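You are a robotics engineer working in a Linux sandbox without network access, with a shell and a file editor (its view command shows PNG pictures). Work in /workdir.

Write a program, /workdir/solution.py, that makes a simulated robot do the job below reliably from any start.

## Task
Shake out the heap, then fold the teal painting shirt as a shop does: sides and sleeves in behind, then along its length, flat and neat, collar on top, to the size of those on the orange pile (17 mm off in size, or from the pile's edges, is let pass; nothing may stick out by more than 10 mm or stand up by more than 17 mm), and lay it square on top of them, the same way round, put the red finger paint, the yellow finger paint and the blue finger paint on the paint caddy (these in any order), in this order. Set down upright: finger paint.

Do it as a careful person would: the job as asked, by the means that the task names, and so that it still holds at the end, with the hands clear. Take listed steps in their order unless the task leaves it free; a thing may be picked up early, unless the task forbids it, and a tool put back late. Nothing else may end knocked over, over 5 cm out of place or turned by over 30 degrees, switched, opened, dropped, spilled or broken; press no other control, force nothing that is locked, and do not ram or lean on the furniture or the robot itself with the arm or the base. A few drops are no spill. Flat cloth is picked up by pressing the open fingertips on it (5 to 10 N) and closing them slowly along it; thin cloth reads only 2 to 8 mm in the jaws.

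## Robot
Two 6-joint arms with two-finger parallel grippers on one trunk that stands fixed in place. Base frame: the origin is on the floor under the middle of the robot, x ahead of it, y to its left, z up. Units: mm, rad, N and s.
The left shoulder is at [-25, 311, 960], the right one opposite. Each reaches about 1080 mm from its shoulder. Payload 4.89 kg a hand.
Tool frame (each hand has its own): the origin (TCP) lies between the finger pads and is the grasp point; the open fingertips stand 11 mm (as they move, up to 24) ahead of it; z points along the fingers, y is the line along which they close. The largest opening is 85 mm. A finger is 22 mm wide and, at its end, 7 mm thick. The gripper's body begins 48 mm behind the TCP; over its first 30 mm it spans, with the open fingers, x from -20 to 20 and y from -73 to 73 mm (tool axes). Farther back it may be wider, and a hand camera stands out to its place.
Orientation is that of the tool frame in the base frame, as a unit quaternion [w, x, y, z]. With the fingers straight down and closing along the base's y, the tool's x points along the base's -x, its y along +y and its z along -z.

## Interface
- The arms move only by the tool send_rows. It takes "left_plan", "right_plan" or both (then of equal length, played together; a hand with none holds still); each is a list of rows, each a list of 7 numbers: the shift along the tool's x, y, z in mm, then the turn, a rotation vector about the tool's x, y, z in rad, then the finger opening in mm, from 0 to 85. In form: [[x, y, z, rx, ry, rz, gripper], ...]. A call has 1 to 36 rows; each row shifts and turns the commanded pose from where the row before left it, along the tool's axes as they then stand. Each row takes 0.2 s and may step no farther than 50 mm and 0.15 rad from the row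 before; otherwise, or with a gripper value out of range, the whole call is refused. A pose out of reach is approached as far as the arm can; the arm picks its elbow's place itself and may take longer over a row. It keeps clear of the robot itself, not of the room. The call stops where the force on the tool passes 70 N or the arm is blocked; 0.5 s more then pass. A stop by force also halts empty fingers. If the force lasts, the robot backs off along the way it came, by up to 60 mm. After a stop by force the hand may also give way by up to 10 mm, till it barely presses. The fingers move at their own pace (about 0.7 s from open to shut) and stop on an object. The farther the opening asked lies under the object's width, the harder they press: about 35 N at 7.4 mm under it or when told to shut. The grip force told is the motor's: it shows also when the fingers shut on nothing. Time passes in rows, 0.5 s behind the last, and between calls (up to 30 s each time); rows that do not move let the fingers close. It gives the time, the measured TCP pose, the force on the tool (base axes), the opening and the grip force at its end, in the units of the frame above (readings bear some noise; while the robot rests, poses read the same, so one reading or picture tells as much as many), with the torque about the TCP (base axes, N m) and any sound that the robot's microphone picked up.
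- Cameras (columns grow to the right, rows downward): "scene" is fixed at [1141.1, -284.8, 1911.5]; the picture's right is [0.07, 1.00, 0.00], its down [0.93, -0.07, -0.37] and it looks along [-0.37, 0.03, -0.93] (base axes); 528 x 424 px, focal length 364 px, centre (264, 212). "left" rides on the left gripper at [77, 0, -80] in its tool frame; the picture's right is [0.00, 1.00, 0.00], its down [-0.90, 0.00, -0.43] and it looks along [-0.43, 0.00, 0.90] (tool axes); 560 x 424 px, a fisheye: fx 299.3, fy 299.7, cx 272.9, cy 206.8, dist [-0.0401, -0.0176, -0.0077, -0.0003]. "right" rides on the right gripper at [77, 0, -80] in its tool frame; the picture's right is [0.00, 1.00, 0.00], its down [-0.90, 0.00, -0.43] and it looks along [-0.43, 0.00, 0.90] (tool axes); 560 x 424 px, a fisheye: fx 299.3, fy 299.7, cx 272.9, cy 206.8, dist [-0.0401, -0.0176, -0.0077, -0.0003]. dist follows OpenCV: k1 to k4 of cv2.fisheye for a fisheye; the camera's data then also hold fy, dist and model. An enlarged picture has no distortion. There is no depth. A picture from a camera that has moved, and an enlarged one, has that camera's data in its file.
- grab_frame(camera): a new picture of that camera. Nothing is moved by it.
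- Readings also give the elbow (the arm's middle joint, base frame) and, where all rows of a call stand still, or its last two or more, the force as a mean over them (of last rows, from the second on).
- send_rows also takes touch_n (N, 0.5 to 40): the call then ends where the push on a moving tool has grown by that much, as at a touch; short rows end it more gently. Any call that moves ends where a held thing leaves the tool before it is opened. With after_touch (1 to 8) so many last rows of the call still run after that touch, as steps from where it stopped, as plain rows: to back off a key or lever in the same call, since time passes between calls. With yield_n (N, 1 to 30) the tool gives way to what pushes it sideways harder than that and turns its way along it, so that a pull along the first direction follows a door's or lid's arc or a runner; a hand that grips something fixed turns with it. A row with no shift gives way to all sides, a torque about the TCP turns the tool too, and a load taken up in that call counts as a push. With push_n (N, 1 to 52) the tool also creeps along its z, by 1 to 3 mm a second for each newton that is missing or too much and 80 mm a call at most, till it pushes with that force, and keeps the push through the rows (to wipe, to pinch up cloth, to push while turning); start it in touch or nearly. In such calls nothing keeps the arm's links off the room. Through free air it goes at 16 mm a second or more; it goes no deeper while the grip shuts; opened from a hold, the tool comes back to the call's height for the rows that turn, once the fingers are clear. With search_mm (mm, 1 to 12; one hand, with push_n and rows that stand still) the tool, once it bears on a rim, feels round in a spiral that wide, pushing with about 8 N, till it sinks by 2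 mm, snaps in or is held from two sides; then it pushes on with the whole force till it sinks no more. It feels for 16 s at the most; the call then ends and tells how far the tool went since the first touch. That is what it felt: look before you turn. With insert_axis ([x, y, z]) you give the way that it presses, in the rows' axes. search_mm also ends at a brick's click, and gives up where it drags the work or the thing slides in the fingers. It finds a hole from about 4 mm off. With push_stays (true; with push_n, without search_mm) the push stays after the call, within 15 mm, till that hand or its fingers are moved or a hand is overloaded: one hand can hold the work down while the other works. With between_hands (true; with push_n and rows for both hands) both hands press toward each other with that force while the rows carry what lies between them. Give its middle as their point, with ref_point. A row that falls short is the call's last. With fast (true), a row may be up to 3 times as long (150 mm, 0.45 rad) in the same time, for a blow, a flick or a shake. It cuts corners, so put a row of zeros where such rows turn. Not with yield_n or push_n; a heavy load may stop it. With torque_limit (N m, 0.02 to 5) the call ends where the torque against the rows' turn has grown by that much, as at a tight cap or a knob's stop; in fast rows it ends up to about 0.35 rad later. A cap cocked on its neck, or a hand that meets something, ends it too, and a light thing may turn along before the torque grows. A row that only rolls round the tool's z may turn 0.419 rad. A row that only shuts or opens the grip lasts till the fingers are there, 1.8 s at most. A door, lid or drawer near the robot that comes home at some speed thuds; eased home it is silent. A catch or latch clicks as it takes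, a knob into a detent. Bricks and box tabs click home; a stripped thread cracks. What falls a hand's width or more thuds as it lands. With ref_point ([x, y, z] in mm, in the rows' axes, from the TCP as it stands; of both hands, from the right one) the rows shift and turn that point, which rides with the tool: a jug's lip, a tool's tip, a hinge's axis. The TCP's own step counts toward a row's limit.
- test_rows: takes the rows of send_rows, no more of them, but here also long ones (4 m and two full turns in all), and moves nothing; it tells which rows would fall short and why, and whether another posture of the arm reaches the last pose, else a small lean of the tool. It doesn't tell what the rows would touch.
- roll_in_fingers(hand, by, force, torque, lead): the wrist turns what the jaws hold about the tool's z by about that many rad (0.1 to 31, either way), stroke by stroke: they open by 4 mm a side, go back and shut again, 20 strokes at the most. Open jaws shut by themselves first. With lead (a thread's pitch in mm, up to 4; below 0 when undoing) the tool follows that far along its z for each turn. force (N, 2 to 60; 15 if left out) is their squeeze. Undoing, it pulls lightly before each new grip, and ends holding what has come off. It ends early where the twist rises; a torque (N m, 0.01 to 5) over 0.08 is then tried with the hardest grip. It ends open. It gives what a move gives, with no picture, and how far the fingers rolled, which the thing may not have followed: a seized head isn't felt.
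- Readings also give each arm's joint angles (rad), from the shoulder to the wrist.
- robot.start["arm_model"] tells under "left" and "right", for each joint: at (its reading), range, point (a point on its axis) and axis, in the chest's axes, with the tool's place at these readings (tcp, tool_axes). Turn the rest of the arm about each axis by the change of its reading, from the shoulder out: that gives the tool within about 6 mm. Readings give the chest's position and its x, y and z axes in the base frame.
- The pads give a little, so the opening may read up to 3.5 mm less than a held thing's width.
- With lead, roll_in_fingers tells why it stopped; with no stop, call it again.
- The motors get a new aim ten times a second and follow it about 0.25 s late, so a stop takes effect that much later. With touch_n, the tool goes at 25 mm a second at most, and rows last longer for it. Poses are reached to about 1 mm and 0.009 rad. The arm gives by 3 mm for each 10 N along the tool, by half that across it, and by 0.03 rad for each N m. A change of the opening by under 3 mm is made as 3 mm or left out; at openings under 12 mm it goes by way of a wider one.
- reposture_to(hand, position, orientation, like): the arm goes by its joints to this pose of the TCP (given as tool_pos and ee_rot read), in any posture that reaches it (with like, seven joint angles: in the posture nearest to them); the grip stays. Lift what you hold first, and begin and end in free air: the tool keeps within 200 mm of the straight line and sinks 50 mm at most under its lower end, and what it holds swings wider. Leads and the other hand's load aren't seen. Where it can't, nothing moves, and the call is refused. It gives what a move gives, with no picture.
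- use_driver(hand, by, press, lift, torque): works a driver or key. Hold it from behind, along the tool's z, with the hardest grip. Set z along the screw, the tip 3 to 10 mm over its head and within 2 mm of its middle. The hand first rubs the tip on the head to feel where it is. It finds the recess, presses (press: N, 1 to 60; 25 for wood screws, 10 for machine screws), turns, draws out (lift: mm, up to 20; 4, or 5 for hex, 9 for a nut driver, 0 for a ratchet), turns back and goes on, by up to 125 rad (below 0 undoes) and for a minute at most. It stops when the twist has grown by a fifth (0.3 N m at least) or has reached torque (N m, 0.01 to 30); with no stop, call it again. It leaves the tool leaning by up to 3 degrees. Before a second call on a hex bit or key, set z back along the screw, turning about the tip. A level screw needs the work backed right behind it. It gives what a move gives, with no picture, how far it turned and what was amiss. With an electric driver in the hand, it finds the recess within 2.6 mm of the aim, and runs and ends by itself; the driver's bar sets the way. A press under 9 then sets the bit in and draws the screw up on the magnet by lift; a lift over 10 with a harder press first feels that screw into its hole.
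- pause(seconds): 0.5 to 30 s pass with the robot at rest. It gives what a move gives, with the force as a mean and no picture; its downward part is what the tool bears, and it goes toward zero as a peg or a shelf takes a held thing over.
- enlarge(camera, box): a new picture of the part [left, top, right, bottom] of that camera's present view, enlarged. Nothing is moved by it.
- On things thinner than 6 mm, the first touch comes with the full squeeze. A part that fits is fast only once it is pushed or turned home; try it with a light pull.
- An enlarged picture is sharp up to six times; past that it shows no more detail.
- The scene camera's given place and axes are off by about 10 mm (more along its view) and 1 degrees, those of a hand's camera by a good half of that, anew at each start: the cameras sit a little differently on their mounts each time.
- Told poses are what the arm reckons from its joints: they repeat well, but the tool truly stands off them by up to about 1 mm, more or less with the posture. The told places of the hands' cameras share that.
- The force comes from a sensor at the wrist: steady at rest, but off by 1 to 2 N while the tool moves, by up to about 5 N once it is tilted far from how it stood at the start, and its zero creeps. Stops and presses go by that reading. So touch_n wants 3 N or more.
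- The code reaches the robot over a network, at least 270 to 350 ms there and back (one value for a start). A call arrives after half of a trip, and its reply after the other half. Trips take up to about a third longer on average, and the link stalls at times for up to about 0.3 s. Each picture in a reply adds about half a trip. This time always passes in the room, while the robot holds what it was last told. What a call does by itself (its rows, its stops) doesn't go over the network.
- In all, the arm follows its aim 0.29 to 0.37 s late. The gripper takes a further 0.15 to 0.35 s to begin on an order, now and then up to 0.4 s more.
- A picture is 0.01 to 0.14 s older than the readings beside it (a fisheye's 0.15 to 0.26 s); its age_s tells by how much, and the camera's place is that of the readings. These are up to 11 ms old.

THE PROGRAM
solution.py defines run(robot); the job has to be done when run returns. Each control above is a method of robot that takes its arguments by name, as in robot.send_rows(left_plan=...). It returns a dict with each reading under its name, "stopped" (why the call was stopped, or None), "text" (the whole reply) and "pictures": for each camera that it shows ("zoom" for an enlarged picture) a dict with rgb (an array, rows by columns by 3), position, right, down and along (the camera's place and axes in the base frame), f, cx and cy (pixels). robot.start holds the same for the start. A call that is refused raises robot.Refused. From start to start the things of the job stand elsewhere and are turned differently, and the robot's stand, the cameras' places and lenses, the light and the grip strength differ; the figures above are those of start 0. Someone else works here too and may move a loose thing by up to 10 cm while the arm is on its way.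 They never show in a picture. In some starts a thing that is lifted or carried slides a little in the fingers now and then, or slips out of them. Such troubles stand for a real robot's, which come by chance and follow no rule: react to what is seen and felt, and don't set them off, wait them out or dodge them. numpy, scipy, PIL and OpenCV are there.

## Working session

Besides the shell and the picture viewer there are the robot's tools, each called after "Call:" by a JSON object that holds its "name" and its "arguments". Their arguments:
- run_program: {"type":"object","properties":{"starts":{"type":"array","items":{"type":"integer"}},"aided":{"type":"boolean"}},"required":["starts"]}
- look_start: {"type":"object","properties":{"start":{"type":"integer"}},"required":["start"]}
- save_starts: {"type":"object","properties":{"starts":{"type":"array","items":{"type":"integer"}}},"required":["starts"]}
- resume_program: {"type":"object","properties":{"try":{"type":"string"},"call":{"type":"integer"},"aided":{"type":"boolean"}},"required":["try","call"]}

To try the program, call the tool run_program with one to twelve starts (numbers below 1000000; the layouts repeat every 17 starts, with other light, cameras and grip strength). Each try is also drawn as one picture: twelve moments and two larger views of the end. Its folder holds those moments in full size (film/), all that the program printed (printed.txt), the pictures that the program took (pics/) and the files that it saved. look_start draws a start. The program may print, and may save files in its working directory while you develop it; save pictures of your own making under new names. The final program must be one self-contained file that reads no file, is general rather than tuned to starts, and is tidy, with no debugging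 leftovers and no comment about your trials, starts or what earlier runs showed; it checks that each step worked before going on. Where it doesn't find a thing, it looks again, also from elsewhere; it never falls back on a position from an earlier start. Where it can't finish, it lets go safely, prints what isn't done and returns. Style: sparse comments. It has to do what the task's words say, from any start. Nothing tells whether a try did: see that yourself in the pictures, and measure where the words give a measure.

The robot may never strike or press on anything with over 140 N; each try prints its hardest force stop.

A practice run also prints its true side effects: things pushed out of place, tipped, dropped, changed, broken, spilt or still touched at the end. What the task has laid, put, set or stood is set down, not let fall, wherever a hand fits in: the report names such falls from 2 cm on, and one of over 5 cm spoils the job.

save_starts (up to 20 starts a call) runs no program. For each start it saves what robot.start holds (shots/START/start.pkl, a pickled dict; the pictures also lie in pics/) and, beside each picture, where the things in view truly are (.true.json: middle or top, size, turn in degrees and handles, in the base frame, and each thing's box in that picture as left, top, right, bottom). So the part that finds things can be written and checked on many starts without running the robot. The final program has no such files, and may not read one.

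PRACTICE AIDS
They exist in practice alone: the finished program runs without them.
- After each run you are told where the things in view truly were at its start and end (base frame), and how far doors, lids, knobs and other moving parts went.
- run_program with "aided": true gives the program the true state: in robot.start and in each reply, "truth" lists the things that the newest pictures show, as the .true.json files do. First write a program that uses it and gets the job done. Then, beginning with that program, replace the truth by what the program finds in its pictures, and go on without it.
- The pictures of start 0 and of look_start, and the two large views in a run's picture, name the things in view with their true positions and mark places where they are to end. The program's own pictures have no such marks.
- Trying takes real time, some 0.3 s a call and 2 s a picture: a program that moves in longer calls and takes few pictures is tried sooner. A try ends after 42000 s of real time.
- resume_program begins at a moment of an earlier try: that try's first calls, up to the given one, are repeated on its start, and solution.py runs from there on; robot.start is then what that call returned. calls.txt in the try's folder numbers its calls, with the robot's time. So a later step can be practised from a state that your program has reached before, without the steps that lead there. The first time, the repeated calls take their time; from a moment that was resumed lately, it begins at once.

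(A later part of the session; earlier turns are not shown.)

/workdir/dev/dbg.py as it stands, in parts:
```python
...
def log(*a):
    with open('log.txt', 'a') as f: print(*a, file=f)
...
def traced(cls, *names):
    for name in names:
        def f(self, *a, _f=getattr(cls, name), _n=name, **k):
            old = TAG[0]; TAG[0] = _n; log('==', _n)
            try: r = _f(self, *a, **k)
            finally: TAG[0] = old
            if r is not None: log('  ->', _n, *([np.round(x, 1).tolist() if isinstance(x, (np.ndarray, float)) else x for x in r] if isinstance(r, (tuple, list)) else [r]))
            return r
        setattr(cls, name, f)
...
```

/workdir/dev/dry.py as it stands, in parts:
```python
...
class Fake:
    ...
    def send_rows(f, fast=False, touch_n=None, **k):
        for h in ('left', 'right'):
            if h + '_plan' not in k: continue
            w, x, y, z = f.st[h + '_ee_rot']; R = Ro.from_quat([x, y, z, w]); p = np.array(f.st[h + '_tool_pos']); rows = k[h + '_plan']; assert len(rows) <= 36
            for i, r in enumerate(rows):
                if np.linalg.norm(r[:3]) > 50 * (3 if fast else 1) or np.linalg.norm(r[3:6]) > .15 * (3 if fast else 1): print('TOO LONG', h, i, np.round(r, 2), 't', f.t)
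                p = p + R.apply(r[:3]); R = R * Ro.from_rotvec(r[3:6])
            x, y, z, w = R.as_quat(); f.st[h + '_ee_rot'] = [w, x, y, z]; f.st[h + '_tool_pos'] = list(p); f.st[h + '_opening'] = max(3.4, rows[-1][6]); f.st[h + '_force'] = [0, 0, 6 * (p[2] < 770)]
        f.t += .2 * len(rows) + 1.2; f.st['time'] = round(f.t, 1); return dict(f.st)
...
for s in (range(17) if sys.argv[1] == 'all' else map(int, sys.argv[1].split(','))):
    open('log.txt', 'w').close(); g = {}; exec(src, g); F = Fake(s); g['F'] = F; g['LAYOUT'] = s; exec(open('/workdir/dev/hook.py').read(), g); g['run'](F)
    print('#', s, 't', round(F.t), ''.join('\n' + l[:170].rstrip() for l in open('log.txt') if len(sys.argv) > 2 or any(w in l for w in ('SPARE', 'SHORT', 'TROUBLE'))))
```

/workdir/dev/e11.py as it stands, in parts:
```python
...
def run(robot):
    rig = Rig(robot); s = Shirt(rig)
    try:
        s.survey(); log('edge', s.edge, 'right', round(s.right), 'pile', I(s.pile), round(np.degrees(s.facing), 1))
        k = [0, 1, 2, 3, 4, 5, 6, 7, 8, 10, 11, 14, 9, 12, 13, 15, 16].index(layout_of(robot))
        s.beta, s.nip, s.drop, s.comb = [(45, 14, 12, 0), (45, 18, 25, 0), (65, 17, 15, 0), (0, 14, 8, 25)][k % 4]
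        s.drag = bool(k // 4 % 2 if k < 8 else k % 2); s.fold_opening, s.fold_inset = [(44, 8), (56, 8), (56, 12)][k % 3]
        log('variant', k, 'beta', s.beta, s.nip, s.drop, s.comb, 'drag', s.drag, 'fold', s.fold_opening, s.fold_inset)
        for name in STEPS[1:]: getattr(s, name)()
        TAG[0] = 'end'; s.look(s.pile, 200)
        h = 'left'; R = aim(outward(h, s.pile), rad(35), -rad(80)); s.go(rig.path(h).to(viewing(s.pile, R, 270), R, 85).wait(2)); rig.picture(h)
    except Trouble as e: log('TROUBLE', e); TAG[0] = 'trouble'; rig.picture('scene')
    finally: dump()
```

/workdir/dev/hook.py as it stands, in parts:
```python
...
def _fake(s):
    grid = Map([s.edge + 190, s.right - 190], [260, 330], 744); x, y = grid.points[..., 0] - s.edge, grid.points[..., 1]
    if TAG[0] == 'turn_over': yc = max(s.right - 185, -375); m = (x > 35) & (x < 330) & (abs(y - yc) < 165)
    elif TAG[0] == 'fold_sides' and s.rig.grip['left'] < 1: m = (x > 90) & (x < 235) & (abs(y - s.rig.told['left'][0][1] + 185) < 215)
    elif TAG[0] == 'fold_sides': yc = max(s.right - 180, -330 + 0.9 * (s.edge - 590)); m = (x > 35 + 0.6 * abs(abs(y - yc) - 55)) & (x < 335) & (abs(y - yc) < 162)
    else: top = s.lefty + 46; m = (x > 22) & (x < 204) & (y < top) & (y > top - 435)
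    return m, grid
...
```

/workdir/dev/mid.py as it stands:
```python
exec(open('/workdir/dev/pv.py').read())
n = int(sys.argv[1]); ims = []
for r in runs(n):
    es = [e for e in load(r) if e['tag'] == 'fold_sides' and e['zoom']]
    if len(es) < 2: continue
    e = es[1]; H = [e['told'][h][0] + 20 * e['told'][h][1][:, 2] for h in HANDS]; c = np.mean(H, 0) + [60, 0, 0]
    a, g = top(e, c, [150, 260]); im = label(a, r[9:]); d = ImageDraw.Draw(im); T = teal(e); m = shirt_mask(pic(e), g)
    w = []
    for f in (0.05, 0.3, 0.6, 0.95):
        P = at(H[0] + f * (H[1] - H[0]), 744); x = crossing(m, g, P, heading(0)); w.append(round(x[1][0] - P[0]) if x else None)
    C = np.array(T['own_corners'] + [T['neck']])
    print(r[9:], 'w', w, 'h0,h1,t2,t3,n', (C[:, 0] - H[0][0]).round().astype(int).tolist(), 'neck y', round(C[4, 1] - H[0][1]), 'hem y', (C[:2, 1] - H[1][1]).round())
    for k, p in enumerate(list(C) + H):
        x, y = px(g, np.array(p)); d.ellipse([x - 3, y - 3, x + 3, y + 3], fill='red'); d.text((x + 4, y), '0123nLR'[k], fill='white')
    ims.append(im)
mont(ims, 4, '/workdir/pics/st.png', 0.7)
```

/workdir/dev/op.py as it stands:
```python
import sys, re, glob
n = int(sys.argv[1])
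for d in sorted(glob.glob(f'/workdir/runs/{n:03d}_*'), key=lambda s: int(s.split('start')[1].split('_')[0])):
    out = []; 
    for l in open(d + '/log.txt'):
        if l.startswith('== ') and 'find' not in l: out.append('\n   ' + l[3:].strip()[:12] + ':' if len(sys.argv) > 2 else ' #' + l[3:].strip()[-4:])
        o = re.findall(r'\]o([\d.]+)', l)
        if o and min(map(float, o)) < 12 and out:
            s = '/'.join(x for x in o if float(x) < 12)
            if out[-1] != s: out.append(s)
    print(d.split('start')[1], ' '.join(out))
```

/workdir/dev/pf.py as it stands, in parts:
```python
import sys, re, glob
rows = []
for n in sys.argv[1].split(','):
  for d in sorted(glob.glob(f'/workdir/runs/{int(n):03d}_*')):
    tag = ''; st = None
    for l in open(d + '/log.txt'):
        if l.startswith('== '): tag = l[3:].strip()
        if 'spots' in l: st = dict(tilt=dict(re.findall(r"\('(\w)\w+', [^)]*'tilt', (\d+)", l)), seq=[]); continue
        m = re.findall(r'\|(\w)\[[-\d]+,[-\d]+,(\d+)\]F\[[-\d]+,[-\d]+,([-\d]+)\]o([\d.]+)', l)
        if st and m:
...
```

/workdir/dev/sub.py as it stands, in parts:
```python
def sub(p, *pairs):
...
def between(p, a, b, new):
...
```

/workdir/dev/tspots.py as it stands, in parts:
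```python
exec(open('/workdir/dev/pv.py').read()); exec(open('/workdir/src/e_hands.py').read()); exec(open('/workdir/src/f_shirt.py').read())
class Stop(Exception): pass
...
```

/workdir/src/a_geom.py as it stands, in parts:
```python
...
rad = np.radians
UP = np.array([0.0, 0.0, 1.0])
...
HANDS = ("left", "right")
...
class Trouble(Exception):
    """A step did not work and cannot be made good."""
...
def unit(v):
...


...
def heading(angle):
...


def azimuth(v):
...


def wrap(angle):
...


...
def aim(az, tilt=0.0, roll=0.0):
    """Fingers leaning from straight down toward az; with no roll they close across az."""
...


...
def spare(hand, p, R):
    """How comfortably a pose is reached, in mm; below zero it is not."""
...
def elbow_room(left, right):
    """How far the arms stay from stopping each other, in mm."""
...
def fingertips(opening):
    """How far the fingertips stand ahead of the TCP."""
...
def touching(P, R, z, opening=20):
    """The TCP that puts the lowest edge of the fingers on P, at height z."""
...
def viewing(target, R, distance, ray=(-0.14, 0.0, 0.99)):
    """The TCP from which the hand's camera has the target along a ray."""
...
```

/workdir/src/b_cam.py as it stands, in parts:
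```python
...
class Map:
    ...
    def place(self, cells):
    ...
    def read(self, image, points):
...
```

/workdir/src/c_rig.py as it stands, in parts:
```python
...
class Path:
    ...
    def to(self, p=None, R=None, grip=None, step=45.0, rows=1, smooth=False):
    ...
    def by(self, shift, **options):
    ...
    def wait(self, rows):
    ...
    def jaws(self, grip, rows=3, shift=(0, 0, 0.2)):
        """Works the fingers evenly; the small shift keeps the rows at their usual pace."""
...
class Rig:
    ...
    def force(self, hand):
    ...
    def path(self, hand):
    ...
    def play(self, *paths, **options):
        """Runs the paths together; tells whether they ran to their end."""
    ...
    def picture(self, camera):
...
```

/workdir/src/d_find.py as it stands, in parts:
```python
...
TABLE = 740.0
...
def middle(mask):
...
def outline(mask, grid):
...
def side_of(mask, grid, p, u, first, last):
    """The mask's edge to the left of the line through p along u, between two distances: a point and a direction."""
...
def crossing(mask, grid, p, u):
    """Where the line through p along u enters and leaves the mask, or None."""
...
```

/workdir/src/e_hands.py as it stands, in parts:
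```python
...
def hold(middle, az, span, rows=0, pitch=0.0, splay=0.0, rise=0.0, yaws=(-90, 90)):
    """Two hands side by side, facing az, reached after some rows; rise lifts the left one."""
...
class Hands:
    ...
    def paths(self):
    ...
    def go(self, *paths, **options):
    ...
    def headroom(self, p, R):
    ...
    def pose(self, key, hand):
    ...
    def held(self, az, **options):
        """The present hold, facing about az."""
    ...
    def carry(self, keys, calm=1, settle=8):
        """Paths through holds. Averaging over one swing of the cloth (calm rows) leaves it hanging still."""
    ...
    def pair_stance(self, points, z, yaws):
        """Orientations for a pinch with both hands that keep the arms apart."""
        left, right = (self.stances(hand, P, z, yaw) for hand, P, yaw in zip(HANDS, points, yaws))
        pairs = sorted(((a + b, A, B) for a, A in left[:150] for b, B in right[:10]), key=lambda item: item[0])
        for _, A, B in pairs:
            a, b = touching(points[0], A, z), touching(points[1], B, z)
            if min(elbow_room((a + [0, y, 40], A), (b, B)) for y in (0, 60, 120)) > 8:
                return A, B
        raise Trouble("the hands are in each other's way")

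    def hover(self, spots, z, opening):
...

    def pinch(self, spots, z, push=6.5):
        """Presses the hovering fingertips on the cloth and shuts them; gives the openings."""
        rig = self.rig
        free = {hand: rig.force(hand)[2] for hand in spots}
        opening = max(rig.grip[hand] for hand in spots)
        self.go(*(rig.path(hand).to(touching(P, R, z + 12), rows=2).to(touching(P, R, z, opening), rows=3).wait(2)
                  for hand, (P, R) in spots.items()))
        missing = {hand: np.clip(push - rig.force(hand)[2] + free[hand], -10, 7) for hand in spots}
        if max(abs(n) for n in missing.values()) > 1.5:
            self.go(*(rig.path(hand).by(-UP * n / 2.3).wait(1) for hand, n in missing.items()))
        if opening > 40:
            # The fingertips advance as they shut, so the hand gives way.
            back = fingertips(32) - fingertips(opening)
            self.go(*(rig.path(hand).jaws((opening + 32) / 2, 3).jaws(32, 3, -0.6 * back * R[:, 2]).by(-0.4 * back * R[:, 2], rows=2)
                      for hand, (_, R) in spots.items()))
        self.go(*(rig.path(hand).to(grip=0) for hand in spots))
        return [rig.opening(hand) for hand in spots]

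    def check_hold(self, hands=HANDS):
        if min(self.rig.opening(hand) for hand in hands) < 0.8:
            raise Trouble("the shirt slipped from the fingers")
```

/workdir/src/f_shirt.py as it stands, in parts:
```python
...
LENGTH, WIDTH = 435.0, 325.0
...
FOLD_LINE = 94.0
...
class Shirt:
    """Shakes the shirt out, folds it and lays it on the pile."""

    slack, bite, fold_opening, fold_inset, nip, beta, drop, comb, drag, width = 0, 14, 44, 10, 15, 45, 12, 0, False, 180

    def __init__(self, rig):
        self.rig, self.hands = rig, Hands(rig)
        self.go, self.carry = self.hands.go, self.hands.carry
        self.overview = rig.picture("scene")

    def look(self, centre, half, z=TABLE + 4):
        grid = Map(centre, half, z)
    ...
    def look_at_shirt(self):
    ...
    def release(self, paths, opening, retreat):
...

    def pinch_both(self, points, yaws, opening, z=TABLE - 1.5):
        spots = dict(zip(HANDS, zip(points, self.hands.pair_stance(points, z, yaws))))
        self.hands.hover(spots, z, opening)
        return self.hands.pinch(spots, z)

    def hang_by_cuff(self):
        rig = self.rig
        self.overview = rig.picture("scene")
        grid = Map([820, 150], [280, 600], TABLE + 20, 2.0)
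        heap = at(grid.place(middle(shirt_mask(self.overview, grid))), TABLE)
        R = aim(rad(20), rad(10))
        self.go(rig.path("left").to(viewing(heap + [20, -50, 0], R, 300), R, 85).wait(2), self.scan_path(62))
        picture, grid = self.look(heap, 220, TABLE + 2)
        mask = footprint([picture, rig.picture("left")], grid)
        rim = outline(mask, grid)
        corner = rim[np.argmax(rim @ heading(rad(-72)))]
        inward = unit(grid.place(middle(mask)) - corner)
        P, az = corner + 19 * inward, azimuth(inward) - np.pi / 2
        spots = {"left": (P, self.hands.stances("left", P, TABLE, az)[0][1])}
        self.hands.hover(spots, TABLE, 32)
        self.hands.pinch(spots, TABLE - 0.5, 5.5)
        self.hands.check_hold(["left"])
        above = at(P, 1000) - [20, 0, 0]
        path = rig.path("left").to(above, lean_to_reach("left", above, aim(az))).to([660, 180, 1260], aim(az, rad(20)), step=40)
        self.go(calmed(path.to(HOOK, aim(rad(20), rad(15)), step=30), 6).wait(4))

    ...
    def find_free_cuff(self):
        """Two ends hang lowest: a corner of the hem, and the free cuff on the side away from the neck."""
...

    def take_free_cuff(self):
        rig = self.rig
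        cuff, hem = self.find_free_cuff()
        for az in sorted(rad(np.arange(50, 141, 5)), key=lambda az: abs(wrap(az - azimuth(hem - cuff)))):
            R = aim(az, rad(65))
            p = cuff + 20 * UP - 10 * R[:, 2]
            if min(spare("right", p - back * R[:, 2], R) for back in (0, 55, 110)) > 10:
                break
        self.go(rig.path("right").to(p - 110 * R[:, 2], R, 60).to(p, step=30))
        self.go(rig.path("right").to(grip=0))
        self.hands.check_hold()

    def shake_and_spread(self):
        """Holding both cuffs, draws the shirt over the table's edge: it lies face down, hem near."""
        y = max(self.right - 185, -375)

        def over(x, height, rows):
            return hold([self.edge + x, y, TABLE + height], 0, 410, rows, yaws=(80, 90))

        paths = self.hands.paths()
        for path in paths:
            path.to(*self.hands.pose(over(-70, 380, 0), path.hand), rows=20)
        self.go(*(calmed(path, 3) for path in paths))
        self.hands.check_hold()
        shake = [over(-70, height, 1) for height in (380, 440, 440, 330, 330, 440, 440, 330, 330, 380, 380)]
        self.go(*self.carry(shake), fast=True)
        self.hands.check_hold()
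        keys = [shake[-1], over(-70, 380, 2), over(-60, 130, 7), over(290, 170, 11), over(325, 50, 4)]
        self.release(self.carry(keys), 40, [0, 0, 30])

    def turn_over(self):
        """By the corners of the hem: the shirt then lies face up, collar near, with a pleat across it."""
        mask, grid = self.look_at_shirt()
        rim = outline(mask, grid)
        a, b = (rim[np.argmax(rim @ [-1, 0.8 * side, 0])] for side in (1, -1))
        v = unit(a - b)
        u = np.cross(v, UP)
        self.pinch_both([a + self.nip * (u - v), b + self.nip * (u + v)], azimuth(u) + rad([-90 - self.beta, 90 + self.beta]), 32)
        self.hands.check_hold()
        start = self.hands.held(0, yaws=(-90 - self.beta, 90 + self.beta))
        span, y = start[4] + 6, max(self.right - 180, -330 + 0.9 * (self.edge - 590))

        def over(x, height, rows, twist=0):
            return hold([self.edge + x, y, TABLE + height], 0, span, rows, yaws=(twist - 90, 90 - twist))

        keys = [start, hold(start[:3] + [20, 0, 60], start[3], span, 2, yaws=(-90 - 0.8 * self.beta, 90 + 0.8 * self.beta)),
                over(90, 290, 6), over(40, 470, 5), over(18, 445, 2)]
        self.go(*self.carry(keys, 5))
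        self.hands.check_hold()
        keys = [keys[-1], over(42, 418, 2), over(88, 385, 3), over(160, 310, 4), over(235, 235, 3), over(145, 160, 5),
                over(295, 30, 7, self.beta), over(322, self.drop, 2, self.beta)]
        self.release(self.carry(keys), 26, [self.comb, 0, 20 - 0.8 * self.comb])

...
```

View /workdir/pics/st.png

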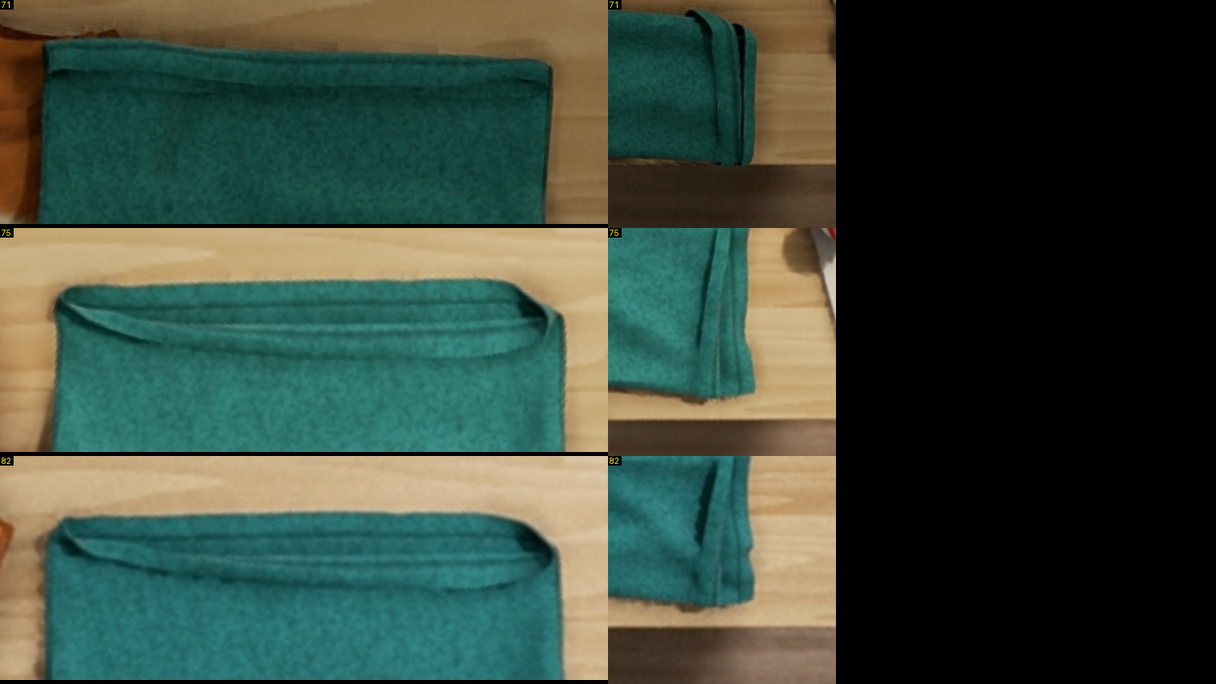

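```bash
cd /workdir
python3 - <<'E'
exec(open('/workdir/dev/sub.py').read())
between('src/e_hands.py', '    def pinch(self', '    def check_hold', '''    def pinch(self, spots, z, least, push=9.5):
        """Presses the hovering fingertips on the cloth and shuts them, again and harder where they catch too little."""
        rig = self.rig
        free = {hand: rig.force(hand)[2] for hand in spots}
        opening = max(rig.grip[hand] for hand in spots)
        self.go(*(rig.path(hand).to(touching(P, R, z + 12), rows=2).to(touching(P, R, z, opening), rows=3).wait(2)
                  for hand, (P, R) in spots.items()))
        hands = list(spots)
        for attempt in range(3):
            # The fingertips advance as they shut, so the hand gives way.
            back = {hand: (fingertips(30) - fingertips(opening)) * rig.told[hand][1][:, 2] for hand in hands}
            if attempt:
                self.go(*(rig.path(hand).by(back[hand], grip=opening).wait(3) for hand in hands))
            missing = {hand: np.clip(push + 1.5 * attempt - rig.force(hand)[2] + free[hand], -10, 8) for hand in hands}
            if max(abs(n) for n in missing.values()) > 1:
                self.go(*(rig.path(hand).by(-UP * n / 2.3).wait(1) for hand, n in missing.items()))
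            if opening > 40:
                self.go(*(rig.path(hand).jaws(opening / 2 + 15).jaws(30, 3, -0.6 * back[hand]).by(-0.4 * back[hand], rows=2)
                          for hand in hands))
            rig.play(*(rig.path(hand).to(grip=0) for hand in hands))
            hands = [hand for hand in hands if rig.opening(hand) < least]
            if not hands:
                break
        self.check_hold(spots)

    def tauten(self, most):
        """Moves the right hand away from the left one until the cloth between them pulls."""
        away = unit(self.rig.told["right"][0] - self.rig.told["left"][0])
        self.rig.play(self.rig.path("right").by(most * away, step=3.5), touch_n=3.5)

''')
sub('src/e_hands.py', '''        for _, A, B in pairs:
            a, b = touching(points[0], A, z), touching(points[1], B, z)
            if min(elbow_room((a + [0, y, 40], A), (b, B)) for y in (0, 60, 120)) > 8:
                return A, B
        raise Trouble("the hands are in each other's way")
''', '''        rooms = []
        for _, A, B in pairs:
            a, b = touching(points[0], A, z), touching(points[1], B, z)
            rooms.append(min(elbow_room((a + [0, y, 40], A), (b, B)) for y in (0, 60, 120)))
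            if rooms[-1] > 8:
                break
        return pairs[np.argmax(rooms)][1:]
''')
sub('src/f_shirt.py',
 'slack, bite, fold_opening, fold_inset, nip, beta, drop, comb, drag, width = 0, 14, 44, 10, 15, 45, 12, 0, False, 180',
 'bite, fold_opening, fold_inset, comb, rev, side_opening, arc = 14, 44, 10, 25, 185, 30, False',
 'def pinch_both(self, points, yaws, opening, z=TABLE - 1.5):', 'def pinch_both(self, points, yaws, opening, least, z=TABLE - 2.5):',
 '        return self.hands.pinch(spots, z)\n', '        self.hands.pinch(spots, z, least)\n',
 '''        self.hands.pinch(spots, TABLE - 0.5, 5.5)
        self.hands.check_hold(["left"])
''', '''        self.hands.pinch(spots, TABLE - 1, 2.0, 7)
''')
between('src/f_shirt.py', '    def take_free_cuff', '    def shake_and', '''    def take_free_cuff(self):
        rig = self.rig
        for _ in range(4):
            cuff, hem = self.find_free_cuff()
            for az in sorted(rad(np.arange(50, 141, 5)), key=lambda az: abs(wrap(az - azimuth(hem - cuff)))):
                R = aim(az, rad(65))
                p = cuff + 20 * UP - 8 * R[:, 2]
                if min(spare("right", p - back * R[:, 2], R) for back in (0, 55, 110)) > 10:
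                    break
            self.go(rig.path("right").to(p - 110 * R[:, 2], R, 78).to(p, step=30))
            rig.play(rig.path("right").to(grip=0))
            if rig.opening("right") > 2:
                break
            self.go(rig.path("right").jaws(78).to(p - 110 * R[:, 2]))
        self.hands.check_hold()

''')
between('src/f_shirt.py', '        self.pinch_both([a + self.nip', None, '''        self.pinch_both([a + 14 * (u - v), b + 14 * (u + v)], azimuth(u) + rad([-90, 90]), 32, 2.7)
        start = self.hands.held(0)
        span, y = start[4] + 6, max(self.right - 180, -330 + 0.9 * (self.edge - 590))

        def over(x, height, rows):
            return hold([self.edge + x, y, TABLE + height], 0, span, rows)

        keys = [start, hold(start[:3] + [20, 0, 60], start[3], span, 2), over(90, 290, 6), over(40, 470, 5), over(18, 445, 2)]
        self.go(*self.carry(keys, 5))
        self.hands.check_hold()
        keys = [keys[-1], over(42, 418, 2), over(88, 385, 3), over(160, 310, 4), over(235, 235, 3), over(145, 160, 5),
                over(295, 30, 7), over(322, 8, 2)]
        self.release(self.carry(keys), 26, [self.comb, 0, 20 - 0.8 * self.comb])

    def fold_sides(self):
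        """Lifts the shirt by one fold line, so that this side drops behind, and lays it down over the other side."""
        mask, grid = self.look_at_shirt()
        rim, centre = outline(mask, grid), grid.place(middle(mask))
        hem, v = side_of(mask, grid, centre, heading(-np.pi / 2), -110, 110)
        u = np.cross(UP, v)
        side = crossing(mask, grid, hem - 55 * u, v)[1] + 55 * u
        left, right = (rim[np.argmax(rim @ (-u + 0.25 * sign * v))] for sign in (-1, 1))
        across = unit(unit(right - left) + v)
        shoulder = crossing(mask, grid, right + (FOLD_LINE - 55) * across, np.cross(UP, across))[0]
        points = [shoulder + self.bite * u, side - (WIDTH / 2 - FOLD_LINE) * v - 38 * u]
        self.pinch_both(points, [azimuth(u)] * 2, self.side_opening, 3.0)
        span, near = 325.0, self.edge + 25
        ahead = self.rim[self.rim[:, 0] < near + 215]
        top = min(self.right + 60, (ahead[:, 1] + 24 * (ahead[:, 0] > near + 165)).min(initial=np.inf) - 10)
        y, yaws = top - 24 - self.bite - 8, (-90, -90)

        def over(x, height, rows, pitch=0.0):
            return hold([near + x, y - span / 2, TABLE + height], 0, span, rows, pitch, yaws=yaws)

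        start = self.hands.held(np.pi / 2, yaws=yaws)
        keys = [start, hold(start[:3] + [0, 15, 50], start[3] - 0.1, start[4], 2, yaws=yaws),
                hold([near + 110, y - 110, TABLE + 200], 0.6, 300, 7, yaws=yaws), over(-75, 370, 8)]
        self.go(*self.carry(keys, 5))
        self.hands.tauten(52)
        self.hands.check_hold()
        span = self.hands.held(0)[4] - 3
        k = self.rev - 185
        keys = [over(-75, 370, 0), over(-70, 210, 6), over(235, 210, 12), over(195 - k / 2, 187 + k, 3, 0.15), over(140 - k, 130 + k, 4, 0.5),
                over(105 - k, 70, 3, 0.8), over(80 - k, 40, 2, 0.95), over(5, 30, 5, 0.95), over(-15, 14, 2, 0.95)]
        self.release(self.carry(keys), 14, [-20, 0, 20])

    def fold_onto_pile(self):
        """Lifts the strip by its middle, so that it hangs doubled, and lays it on the pile, collar first."""
        mask, grid = self.look_at_shirt()
        centre = grid.place(middle(mask))
        sides = [side_of(mask, grid, centre, heading(sign * np.pi / 2), -150, 150) for sign in (1, -1)]
        u = unit(sides[0][1] - sides[1][1])
        v = np.cross(u, UP)
        centre += (((outline(mask, grid) - centre) @ u).max() - 231) * u
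        a, b = crossing(mask, grid, centre, v)
        a = a + max(self.fold_inset - 2, self.edge + 6 - a[0]) * v
        self.pinch_both([a, b - self.fold_inset * v], azimuth(u) + rad([-90, 90]), self.fold_opening, 4.8, TABLE)
        start, u = self.hands.held(np.pi / 2), heading(self.facing)
        span, start[6] = start[4] + 2, 0.3
        pitch = 0.9 if self.arc else 0.3

        def over(x, height, rows, pitch):
            return hold(self.pile + x * u + (8 + height) * UP, self.facing, span, rows, pitch, 0.15)

        ahead = next(x for x in range(126 if self.arc else 118, 0, -4)
                     if min(spare(hand, *self.hands.pose(over(x, 228, 0, pitch), hand)) for hand in HANDS) > 2)
        keys = [start, hold(start[:3] + [0, 10, 50], start[3] - 0.05, span, 2, splay=0.3),
                hold(start[:3] + [20, 60, 200], 0.9, span, 6, splay=0.25),
                hold(start[:3] + [40, 160, 300], 0.3, span, 6, splay=0.15), over(ahead - 15, 250, 9, pitch), over(ahead, 228, 2, pitch)]
        self.go(*(path.wait(2) for path in self.carry(keys, 4)))
        self.hands.check_hold()
        end = -112 + 0.84 * (self.fold_opening / 2 - 7)
        if self.arc:
            keys = [keys[-1], over(ahead - 10, 205, 1, 0.9), over(50, 175, 3, 0.95), over(-15, 125, 3, 1.0), over(end + 28, 65, 3, 1.05), over(end, 16, 3, 1.05)]
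        else:
            keys = [keys[-1], over(ahead - 8, 205, 1, 0.3), over(-10, 110, 6, 0.6), over(end + 23, 40, 4, 0.9), over(end, 14, 3, 1.0)]
        self.go(*self.carry(keys))
        self.release(self.hands.paths(), 20, -34 * u + 18 * UP)
''')
between('dev/e11.py', '        s.beta, s.nip', '        for name in', '''        s.comb = [25, 0][k % 2]; s.rev = [180, 195][k // 2 % 2]; s.side_opening = [30, 40][k % 3 == 0]
        s.fold_opening, s.fold_inset = [(44, 10), (56, 10), (50, 13)][k % 3]; s.arc = bool([0, 1, 1, 0][k % 4] ^ (k // 4 % 2))
        log('variant', k, 'comb', s.comb, 'rev', s.rev, 'so', s.side_opening, 'fold', s.fold_opening, s.fold_inset, 'arc', s.arc)
''')
between('dev/e11.py', "        h = 'left'; R", '    except Trouble', '''        side_view(s)
''')
open('/workdir/dev/dbg.py','a').write('''def side_view(s):
    rig = s.rig; h = 'right'; best = None
    for az in (90, 80, 70, 60, 50):
        R = aim(s.facing + rad(az), rad(78), rad(90)); p = viewing(s.pile + 35 * UP, R, 250, (-0.3, 0, 0.954))
        if spare(h, p, R) > 5 and spare(h, p + 120 * UP, R) > 5 and s.hands.headroom(p, R) > 0: break
    else: return
    s.go(rig.path(h).to(p + 120 * UP, R, 85).to(p).wait(2)); rig.picture(h)
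''')
sub('dev/hook.py', "    elif TAG[0] == 'fold_sides' and s.rig.grip['left'] < 1: m = (x > 90) & (x < 235) & (abs(y - s.rig.told['left'][0][1] + 185) < 215)\n", "")
sub('dev/dry.py', "max(3.4, rows[-1][6])", "max(5.4, rows[-1][6])", "6 * (p[2] < 770)", "9 * (p[2] < 770)")
E
dev/mk.sh dev/e11.py && time python3 dev/dry.py all; python3 dev/dry.py 5 v | tail -22
```

```text
# 0 t 157 
# 1 t 156 
# 2 t 155 
# 3 t 157 
# 4 t 157 
# 5 t 155 
# 6 t 154 
# 7 t 155 
# 8 t 158 
# 9 t 157 
# 10 t 155 
# 11 t 156 
# 12 t 156 
# 13 t 156 
# 14 t 155 
# 15 t 155 
# 16 t 157 
42 send r0 t=78.2 |l[605,-173,1204]F[0,0,0]o5.4|r[609,-483,1205]F[0,0,0]o5.4
44 send r0 t=86.6 |l[778,-153,904]F[0,0,0]o26.0|r[806,-548,879]F[0,0,0]o26.0
45 send r0 t=89.4 |l[491,-113,960]F[0,0,0]o26.0|r[521,-723,960]F[0,0,0]o26.0
== fold_sides
  spots ('left', [665, -424, 744], 'az', -20, 'tilt', 50) ('right', [887, -421, 744], 'az', 0, 'tilt', 0)
46 send r0 t=93.6 |l[654,-420,801]F[0,0,0]o30.0|r[887,-421,801]F[0,0,0]o30.0
47 send r0 t=96.2 |l[655,-421,761]F[0,0,9]o30.0|r[887,-421,761]F[0,0,9]o30.0
48 send r0 t=97.6 |l[655,-421,761]F[0,0,9]o5.4|r[887,-421,761]F[0,0,9]o5.4
49 send r0 t=103.0 |l[537,-295,1129]F[0,0,0]o5.4|r[541,-624,1130]F[0,0,0]o5.4
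50 send r0 t=107.2 |r[542,-676,1130]F[0,0,0]o5.4
52 send r0 t=115.6 |l[595,-299,774]F[0,0,0]o5.4|r[595,-673,774]F[0,0,0]o5.4
53 send r0 t=123.4 |l[491,-113,960]F[0,0,0]o14.0|r[521,-723,960]F[0,0,0]o14.0
== fold_onto_pile
  spots ('left', [625, -484, 744], 'az', -40, 'tilt', 55) ('right', [781, -484, 744], 'az', -210, 'tilt', 0)
54 send r0 t=127.0 |l[615,-476,802]F[0,0,0]o50.0|r[781,-484,804]F[0,0,0]o50.0
55 send r0 t=129.6 |l[617,-477,761]F[0,0,9]o50.0|r[781,-484,761]F[0,0,9]o50.0
56 send r0 t=132.4 |l[615,-476,762]F[0,0,9]o30.0|r[781,-484,764]F[0,0,9]o30.0
57 send r0 t=133.8 |l[615,-476,762]F[0,0,9]o5.4|r[781,-484,764]F[0,0,9]o5.4
58 send r0 t=141.2 |l[885,7,1029]F[0,0,0]o5.4|r[958,-137,1028]F[0,0,0]o5.4
60 send r0 t=145.2 |l[686,-99,807]F[0,0,0]o5.4|r[761,-241,807]F[0,0,0]o5.4
61 send r0 t=150.2 |l[491,-113,960]F[0,0,0]o20.0|r[521,-723,960]F[0,0,0]o20.0
63 send r0 t=155.4 |r[847,-270,842]F[0,0,0]o85.0
real	0m27.926s
user	0m27.533s
sys	0m0.588s
```

Call:
{"name": "run_program", "arguments": {"starts": [85,86,87,88,89,90,91,92,93,95,96,99], "aided": true}}

```text
start 85: the program ran to its end; ended at 224 s after 81 calls; force stops 0; side effects: none; picture: runs/018_start85/film.png
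truly, at the start (base frame, mm): teal painting shirt middle [737.0, 237.0, 772.0], its own corners (two of the hem, then the upper outer ends) [[652.0, 223.0, 742.0], [729.0, 241.0, 741.0], [783.0, 137.0, 741.0], [681.0, 311.0, 741.0]], the middle of its top edge [826.0, 207.0, 742.0], 21% lying open; finger paint middle [767.0, -667.0, 772.0], turned -73.0 degrees; paint caddy middle [957.0, -681.0, 761.0], turned 20.0 degrees; finger paint middle [787.0, -749.0, 772.0], turned -73.0 degrees; finger paint middle [666.0, -760.0, 769.0], turned -111.0 degrees
truly, at the end (base frame, mm): teal painting shirt middle [890.0, -22.0, 786.0], its own corners (two of the hem, then the upper outer ends) [[964.0, 88.0, 749.0], [950.0, -137.0, 781.0], [944.0, -117.0, 792.0], [964.0, -14.0, 786.0]], the middle of its top edge [1006.0, 3.0, 781.0], 38% lying open; finger paint middle [767.0, -667.0, 772.0], turned -73.0 degrees; paint caddy middle [957.0, -681.0, 761.0], turned 20.0 degrees; finger paint middle [787.0, -749.0, 772.0], turned -73.0 degrees; finger paint middle [666.0, -760.0, 769.0], turned -111.0 degrees; folded painting shirt middle [891.0, -37.0, 771.0], turned -90.0 degrees; folded painting shirt middle [902.0, -45.0, 750.0], turned -92.0 degrees

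start 86: the program ran to its end; ended at 204 s after 70 calls; force stops 0; side effects: none; picture: runs/018_start86/film.png
truly, at the start (base frame, mm): teal painting shirt middle [866.0, 495.0, 772.0], its own corners (two of the hem, then the upper outer ends) [[781.0, 479.0, 742.0], [858.0, 499.0, 741.0], [914.0, 396.0, 741.0], [809.0, 568.0, 741.0]], the middle of its top edge [956.0, 467.0, 742.0], 20% lying open; finger paint middle [833.0, -443.0, 772.0], turned -97.0 degrees; paint caddy middle [1002.0, -512.0, 761.0], turned -17.0 degrees; finger paint middle [825.0, -535.0, 772.0], turned -80.0 degrees; finger paint middle [757.0, -474.0, 772.0], turned -97.0 degrees
truly, at the end (base frame, mm): teal painting shirt middle [920.0, 193.0, 795.0], its own corners (two of the hem, then the upper outer ends) [[979.0, 270.0, 793.0], [996.0, 130.0, 784.0], [991.0, 169.0, 790.0], [978.0, 193.0, 795.0]], the middle of its top edge [1024.0, 203.0, 783.0], 32% lying open; finger paint middle [833.0, -443.0, 772.0], turned -97.0 degrees; paint caddy middle [1002.0, -512.0, 761.0], turned -17.0 degrees; finger paint middle [825.0, -535.0, 772.0], turned -80.0 degrees; finger paint middle [757.0, -474.0, 772.0], turned -97.0 degrees; folded painting shirt middle [926.0, 199.0, 771.0], turned -89.0 degrees; folded painting shirt middle [937.0, 191.0, 750.0], turned -92.0 degrees

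start 87: the program ran to its end; ended at 192 s after 69 calls; force stops 0; side effects: none; picture: runs/018_start87/film.png
truly, at the start (base frame, mm): teal painting shirt middle [747.0, 443.0, 772.0], its own corners (two of the hem, then the upper outer ends) [[660.0, 436.0, 742.0], [739.0, 448.0, 741.0], [785.0, 340.0, 741.0], [697.0, 522.0, 741.0]], the middle of its top edge [833.0, 407.0, 742.0], 21% lying open; finger paint middle [770.0, -502.0, 772.0], turned -99.0 degrees; paint caddy middle [947.0, -587.0, 761.0], turned -26.0 degrees; finger paint middle [768.0, -584.0, 772.0], turned 72.0 degrees; finger paint middle [692.0, -531.0, 772.0], turned -99.0 degrees
truly, at the end (base frame, mm): teal painting shirt middle [897.0, 168.0, 793.0], its own corners (two of the hem, then the upper outer ends) [[974.0, 240.0, 790.0], [968.0, 52.0, 743.0], [940.0, 129.0, 795.0], [945.0, 179.0, 800.0]], the middle of its top edge [1009.0, 189.0, 783.0], 33% lying open; finger paint middle [770.0, -502.0, 772.0], turned -99.0 degrees; paint caddy middle [947.0, -587.0, 761.0], turned -26.0 degrees; finger paint middle [768.0, -584.0, 772.0], turned 72.0 degrees; finger paint middle [692.0, -531.0, 772.0], turned -99.0 degrees; folded painting shirt middle [907.0, 173.0, 771.0], turned -84.0 degrees; folded painting shirt middle [921.0, 169.0, 750.0], turned -87.0 degrees

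start 88: the program ran to its end; ended at 224 s after 74 calls; force stops 0; side effects: none; picture: runs/018_start88/film.png
truly, at the start (base frame, mm): teal painting shirt middle [861.0, 192.0, 772.0], its own corners (two of the hem, then the upper outer ends) [[777.0, 173.0, 742.0], [853.0, 195.0, 741.0], [914.0, 95.0, 741.0], [801.0, 263.0, 741.0]], the middle of its top edge [952.0, 168.0, 742.0], 20% lying open; finger paint middle [779.0, -731.0, 772.0], turned -67.0 degrees; paint caddy middle [933.0, -715.0, 761.0], turned 94.0 degrees; finger paint middle [807.0, -811.0, 772.0], turned -67.0 degrees; finger paint middle [726.0, -816.0, 772.0], turned 31.0 degrees
truly, at the end (base frame, mm): teal painting shirt middle [906.0, -74.0, 788.0], its own corners (two of the hem, then the upper outer ends) [[986.0, 8.0, 752.0], [951.0, -226.0, 742.0], [940.0, -158.0, 796.0], [998.0, 12.0, 769.0]], the middle of its top edge [1014.0, -74.0, 783.0], 38% lying open; finger paint middle [779.0, -731.0, 772.0], turned -67.0 degrees; paint caddy middle [933.0, -715.0, 761.0], turned 94.0 degrees; finger paint middle [807.0, -811.0, 772.0], turned -67.0 degrees; finger paint middle [726.0, -816.0, 772.0], turned 31.0 degrees; folded painting shirt middle [901.0, -95.0, 771.0], turned -97.0 degrees; folded painting shirt middle [910.0, -111.0, 750.0], turned -100.0 degrees

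start 89: the program ran to its end; ended at 194 s after 68 calls; force stops 0; side effects: none; picture: runs/018_start89/film.png
truly, at the start (base frame, mm): teal painting shirt middle [735.0, 435.0, 772.0], its own corners (two of the hem, then the upper outer ends) [[650.0, 420.0, 742.0], [727.0, 438.0, 741.0], [783.0, 335.0, 741.0], [678.0, 509.0, 741.0]], the middle of its top edge [824.0, 406.0, 742.0], 21% lying open; finger paint middle [741.0, -501.0, 772.0], turned -84.0 degrees; paint caddy middle [944.0, -533.0, 760.0], turned 70.0 degrees; finger paint middle [744.0, -585.0, 772.0], turned -84.0 degrees; finger paint middle [673.0, -548.0, 772.0], turned -84.0 degrees
truly, at the end (base frame, mm): teal painting shirt middle [918.0, 183.0, 797.0], its own corners (two of the hem, then the upper outer ends) [[968.0, 290.0, 791.0], [991.0, 100.0, 788.0], [978.0, 130.0, 798.0], [973.0, 186.0, 798.0]], the middle of its top edge [1027.0, 205.0, 783.0], 33% lying open; finger paint middle [741.0, -501.0, 772.0], turned -84.0 degrees; paint caddy middle [944.0, -533.0, 760.0], turned 70.0 degrees; finger paint middle [744.0, -585.0, 772.0], turned -84.0 degrees; finger paint middle [673.0, -548.0, 772.0], turned -84.0 degrees; folded painting shirt middle [924.0, 181.0, 771.0], turned -81.0 degrees; folded painting shirt middle [938.0, 180.0, 750.0], turned -84.0 degrees

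start 90: the program ran to its end; ended at 211 s after 78 calls; force stops 0; side effects: none; picture: runs/018_start90/film.png
truly, at the start (base frame, mm): teal painting shirt middle [789.0, 138.0, 772.0], its own corners (two of the hem, then the upper outer ends) [[702.0, 131.0, 742.0], [781.0, 143.0, 741.0], [828.0, 35.0, 741.0], [738.0, 217.0, 741.0]], the middle of its top edge [876.0, 103.0, 742.0], 21% lying open; finger paint middle [776.0, -796.0, 772.0], turned -80.0 degrees; paint caddy middle [929.0, -868.0, 761.0], turned -69.0 degrees; finger paint middle [773.0, -866.0, 772.0], turned -163.0 degrees; finger paint middle [595.0, -793.0, 759.0], turned 88.0 degrees
truly, at the end (base frame, mm): teal painting shirt middle [821.0, -115.0, 789.0], its own corners (two of the hem, then the upper outer ends) [[859.0, -1.0, 781.0], [950.0, -209.0, 742.0], [893.0, -124.0, 793.0], [849.0, 0.0, 756.0]], the middle of its top edge [898.0, -39.0, 783.0], 36% lying open; finger paint middle [776.0, -796.0, 772.0], turned -80.0 degrees; paint caddy middle [929.0, -868.0, 761.0], turned -69.0 degrees; finger paint middle [773.0, -866.0, 772.0], turned -163.0 degrees; finger paint middle [595.0, -793.0, 759.0], turned 88.0 degrees; folded painting shirt middle [837.0, -130.0, 771.0], turned -61.0 degrees; folded painting shirt middle [849.0, -136.0, 750.0], turned -64.0 degrees

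start 91: the program ran to its end; ended at 230 s after 78 calls; force stops 0; side effects: none; picture: runs/018_start91/film.png
truly, at the start (base frame, mm): teal painting shirt middle [748.0, 143.0, 772.0], its own corners (two of the hem, then the upper outer ends) [[663.0, 130.0, 742.0], [740.0, 147.0, 741.0], [793.0, 42.0, 741.0], [694.0, 218.0, 741.0]], the middle of its top edge [837.0, 112.0, 742.0], 20% lying open; finger paint middle [736.0, -816.0, 772.0], turned -80.0 degrees; paint caddy middle [917.0, -851.0, 761.0], turned 50.0 degrees; finger paint middle [746.0, -899.0, 772.0], turned -80.0 degrees; finger paint middle [643.0, -857.0, 772.0], turned -31.0 degrees; folded painting shirt middle [897.0, -111.0, 771.0], turned -79.0 degrees
truly, at the end (base frame, mm): teal painting shirt middle [892.0, -96.0, 786.0], its own corners (two of the hem, then the upper outer ends) [[964.0, 19.0, 766.0], [991.0, -207.0, 743.0], [952.0, -170.0, 787.0], [971.0, -13.0, 783.0]], the middle of its top edge [999.0, -52.0, 783.0], 38% lying open; finger paint middle [736.0, -816.0, 772.0], turned -80.0 degrees; paint caddy middle [917.0, -851.0, 761.0], turned 50.0 degrees; finger paint middle [746.0, -899.0, 772.0], turned -80.0 degrees; finger paint middle [643.0, -857.0, 772.0], turned -31.0 degrees; folded painting shirt middle [903.0, -111.0, 771.0], turned -79.0 degrees; folded painting shirt middle [916.0, -110.0, 750.0], turned -81.0 degrees

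start 92: the program ran to its end; ended at 188 s after 69 calls; force stops 0; side effects: none; picture: runs/018_start92/film.png
truly, at the start (base frame, mm): teal painting shirt middle [791.0, 491.0, 772.0], its own corners (two of the hem, then the upper outer ends) [[707.0, 469.0, 742.0], [783.0, 494.0, 741.0], [847.0, 396.0, 741.0], [728.0, 560.0, 741.0]], the middle of its top edge [883.0, 470.0, 742.0], 20% lying open; finger paint middle [820.0, -420.0, 772.0], turned 118.0 degrees; paint caddy middle [992.0, -460.0, 761.0], turned -66.0 degrees; finger paint middle [828.0, -525.0, 772.0], turned 102.0 degrees; finger paint middle [718.0, -490.0, 772.0], turned 100.0 degrees; folded painting shirt middle [901.0, 204.0, 771.0], turned -76.0 degrees
truly, at the end (base frame, mm): teal painting shirt middle [894.0, 202.0, 794.0], its own corners (two of the hem, then the upper outer ends) [[952.0, 303.0, 794.0], [990.0, 123.0, 785.0], [955.0, 175.0, 798.0], [935.0, 223.0, 787.0]], the middle of its top edge [1002.0, 239.0, 783.0], 34% lying open; finger paint middle [820.0, -420.0, 772.0], turned 118.0 degrees; paint caddy middle [992.0, -460.0, 761.0], turned -66.0 degrees; finger paint middle [828.0, -525.0, 772.0], turned 102.0 degrees; finger paint middle [718.0, -490.0, 772.0], turned 100.0 degrees; folded painting shirt middle [901.0, 204.0, 771.0], turned -76.0 degrees; folded painting shirt middle [915.0, 205.0, 750.0], turned -79.0 degrees

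start 93: the program ran to its end; ended at 193 s after 69 calls; force stops 0; side effects: none; picture: runs/018_start93/film.png
truly, at the start (base frame, mm): teal painting shirt middle [802.0, 238.0, 772.0], its own corners (two of the hem, then the upper outer ends) [[716.0, 232.0, 742.0], [794.0, 243.0, 741.0], [839.0, 135.0, 741.0], [753.0, 318.0, 741.0]], the middle of its top edge [888.0, 201.0, 742.0], 21% lying open; finger paint middle [736.0, -733.0, 772.0], turned -7.0 degrees; paint caddy middle [873.0, -754.0, 761.0], turned -126.0 degrees; finger paint middle [725.0, -792.0, 772.0], turned -92.0 degrees; finger paint middle [649.0, -728.0, 772.0], turned 156.0 degrees
truly, at the end (base frame, mm): teal painting shirt middle [869.0, -11.0, 795.0], its own corners (two of the hem, then the upper outer ends) [[955.0, 85.0, 782.0], [900.0, -138.0, 749.0], [906.0, -46.0, 793.0], [944.0, -16.0, 784.0]], the middle of its top edge [983.0, -30.0, 782.0], 34% lying open; finger paint middle [736.0, -733.0, 772.0], turned -7.0 degrees; paint caddy middle [873.0, -754.0, 761.0], turned -126.0 degrees; finger paint middle [725.0, -792.0, 772.0], turned -92.0 degrees; finger paint middle [649.0, -728.0, 772.0], turned 156.0 degrees; folded painting shirt middle [869.0, -13.0, 771.0], turned -102.0 degrees; folded painting shirt middle [878.0, -26.0, 750.0], turned -104.0 degrees

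start 95: the program ran to its end; ended at 197 s after 70 calls; force stops 0; side effects: none; picture: runs/018_start95/film.png
truly, at the start (base frame, mm): teal painting shirt middle [850.0, 389.0, 772.0], its own corners (two of the hem, then the upper outer ends) [[765.0, 371.0, 742.0], [841.0, 392.0, 741.0], [901.0, 291.0, 741.0], [790.0, 461.0, 741.0]], the middle of its top edge [940.0, 363.0, 742.0], 21% lying open; finger paint middle [819.0, -537.0, 772.0], turned -110.0 degrees; paint caddy middle [911.0, -600.0, 761.0], turned -121.0 degrees; finger paint middle [786.0, -614.0, 772.0], turned -110.0 degrees; finger paint middle [699.0, -552.0, 772.0], turned 154.0 degrees; paint board middle [843.0, -590.0, 743.0], turned -110.0 degrees
truly, at the end (base frame, mm): teal painting shirt middle [890.0, 128.0, 791.0], its own corners (two of the hem, then the upper outer ends) [[982.0, 209.0, 795.0], [937.0, 18.0, 764.0], [914.0, 20.0, 789.0], [957.0, 115.0, 797.0]], the middle of its top edge [1002.0, 133.0, 783.0], 36% lying open; finger paint middle [819.0, -537.0, 772.0], turned -110.0 degrees; paint caddy middle [911.0, -600.0, 761.0], turned -121.0 degrees; finger paint middle [786.0, -614.0, 772.0], turned -110.0 degrees; finger paint middle [699.0, -552.0, 772.0], turned 154.0 degrees; folded painting shirt middle [897.0, 124.0, 771.0], turned -100.0 degrees; folded painting shirt middle [906.0, 109.0, 750.0], turned -102.0 degrees

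start 96: the program ran to its end; ended at 199 s after 75 calls; force stops 0; side effects: none; picture: runs/018_start96/film.png
truly, at the start (base frame, mm): teal painting shirt middle [817.0, 239.0, 772.0], its own corners (two of the hem, then the upper outer ends) [[734.0, 215.0, 742.0], [808.0, 242.0, 741.0], [875.0, 145.0, 741.0], [752.0, 306.0, 741.0]], the middle of its top edge [909.0, 220.0, 742.0], 20% lying open; finger paint middle [752.0, -688.0, 772.0], turned -82.0 degrees; paint caddy middle [954.0, -719.0, 761.0], turned -12.0 degrees; finger paint middle [780.0, -766.0, 772.0], turned 47.0 degrees; finger paint middle [606.0, -757.0, 760.0], turned -91.0 degrees
truly, at the end (base frame, mm): teal painting shirt middle [832.0, -36.0, 790.0], its own corners (two of the hem, then the upper outer ends) [[942.0, 31.0, 743.0], [842.0, -160.0, 742.0], [856.0, -105.0, 787.0], [911.0, -21.0, 788.0]], the middle of its top edge [951.0, -51.0, 783.0], 36% lying open; finger paint middle [752.0, -688.0, 772.0], turned -82.0 degrees; paint caddy middle [954.0, -719.0, 761.0], turned -12.0 degrees; finger paint middle [780.0, -766.0, 772.0], turned 47.0 degrees; finger paint middle [606.0, -757.0, 760.0], turned -91.0 degrees; folded painting shirt middle [837.0, -50.0, 771.0], turned -105.0 degrees; folded painting shirt middle [844.0, -62.0, 750.0], turned -107.0 degrees

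start 99: the program ran to its end; ended at 189 s after 67 calls; force stops 0; side effects: none; picture: runs/018_start99/film.png
truly, at the start (base frame, mm): teal painting shirt middle [787.0, 341.0, 772.0], its own corners (two of the hem, then the upper outer ends) [[703.0, 322.0, 742.0], [779.0, 344.0, 741.0], [839.0, 243.0, 741.0], [728.0, 412.0, 741.0]], the middle of its top edge [878.0, 316.0, 742.0], 21% lying open; finger paint middle [757.0, -604.0, 772.0], turned 29.0 degrees; paint caddy middle [925.0, -622.0, 761.0], turned -106.0 degrees; finger paint middle [756.0, -699.0, 772.0], turned -81.0 degrees; finger paint middle [683.0, -666.0, 772.0], turned -81.0 degrees; folded painting shirt middle [886.0, 71.0, 771.0], turned -104.0 degrees; folded painting shirt middle [893.0, 60.0, 750.0], turned -107.0 degrees
truly, at the end (base frame, mm): teal painting shirt middle [879.0, 73.0, 792.0], its own corners (two of the hem, then the upper outer ends) [[979.0, 128.0, 807.0], [916.0, -45.0, 748.0], [907.0, -4.0, 791.0], [946.0, 62.0, 792.0]], the middle of its top edge [991.0, 58.0, 784.0], 34% lying open; finger paint middle [757.0, -604.0, 772.0], turned 29.0 degrees; paint caddy middle [925.0, -622.0, 761.0], turned -106.0 degrees; finger paint middle [756.0, -699.0, 772.0], turned -81.0 degrees; finger paint middle [683.0, -666.0, 772.0], turned -81.0 degrees; folded painting shirt middle [886.0, 71.0, 771.0], turned -104.0 degrees; folded painting shirt middle [893.0, 60.0, 750.0], turned -107.0 degrees
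```

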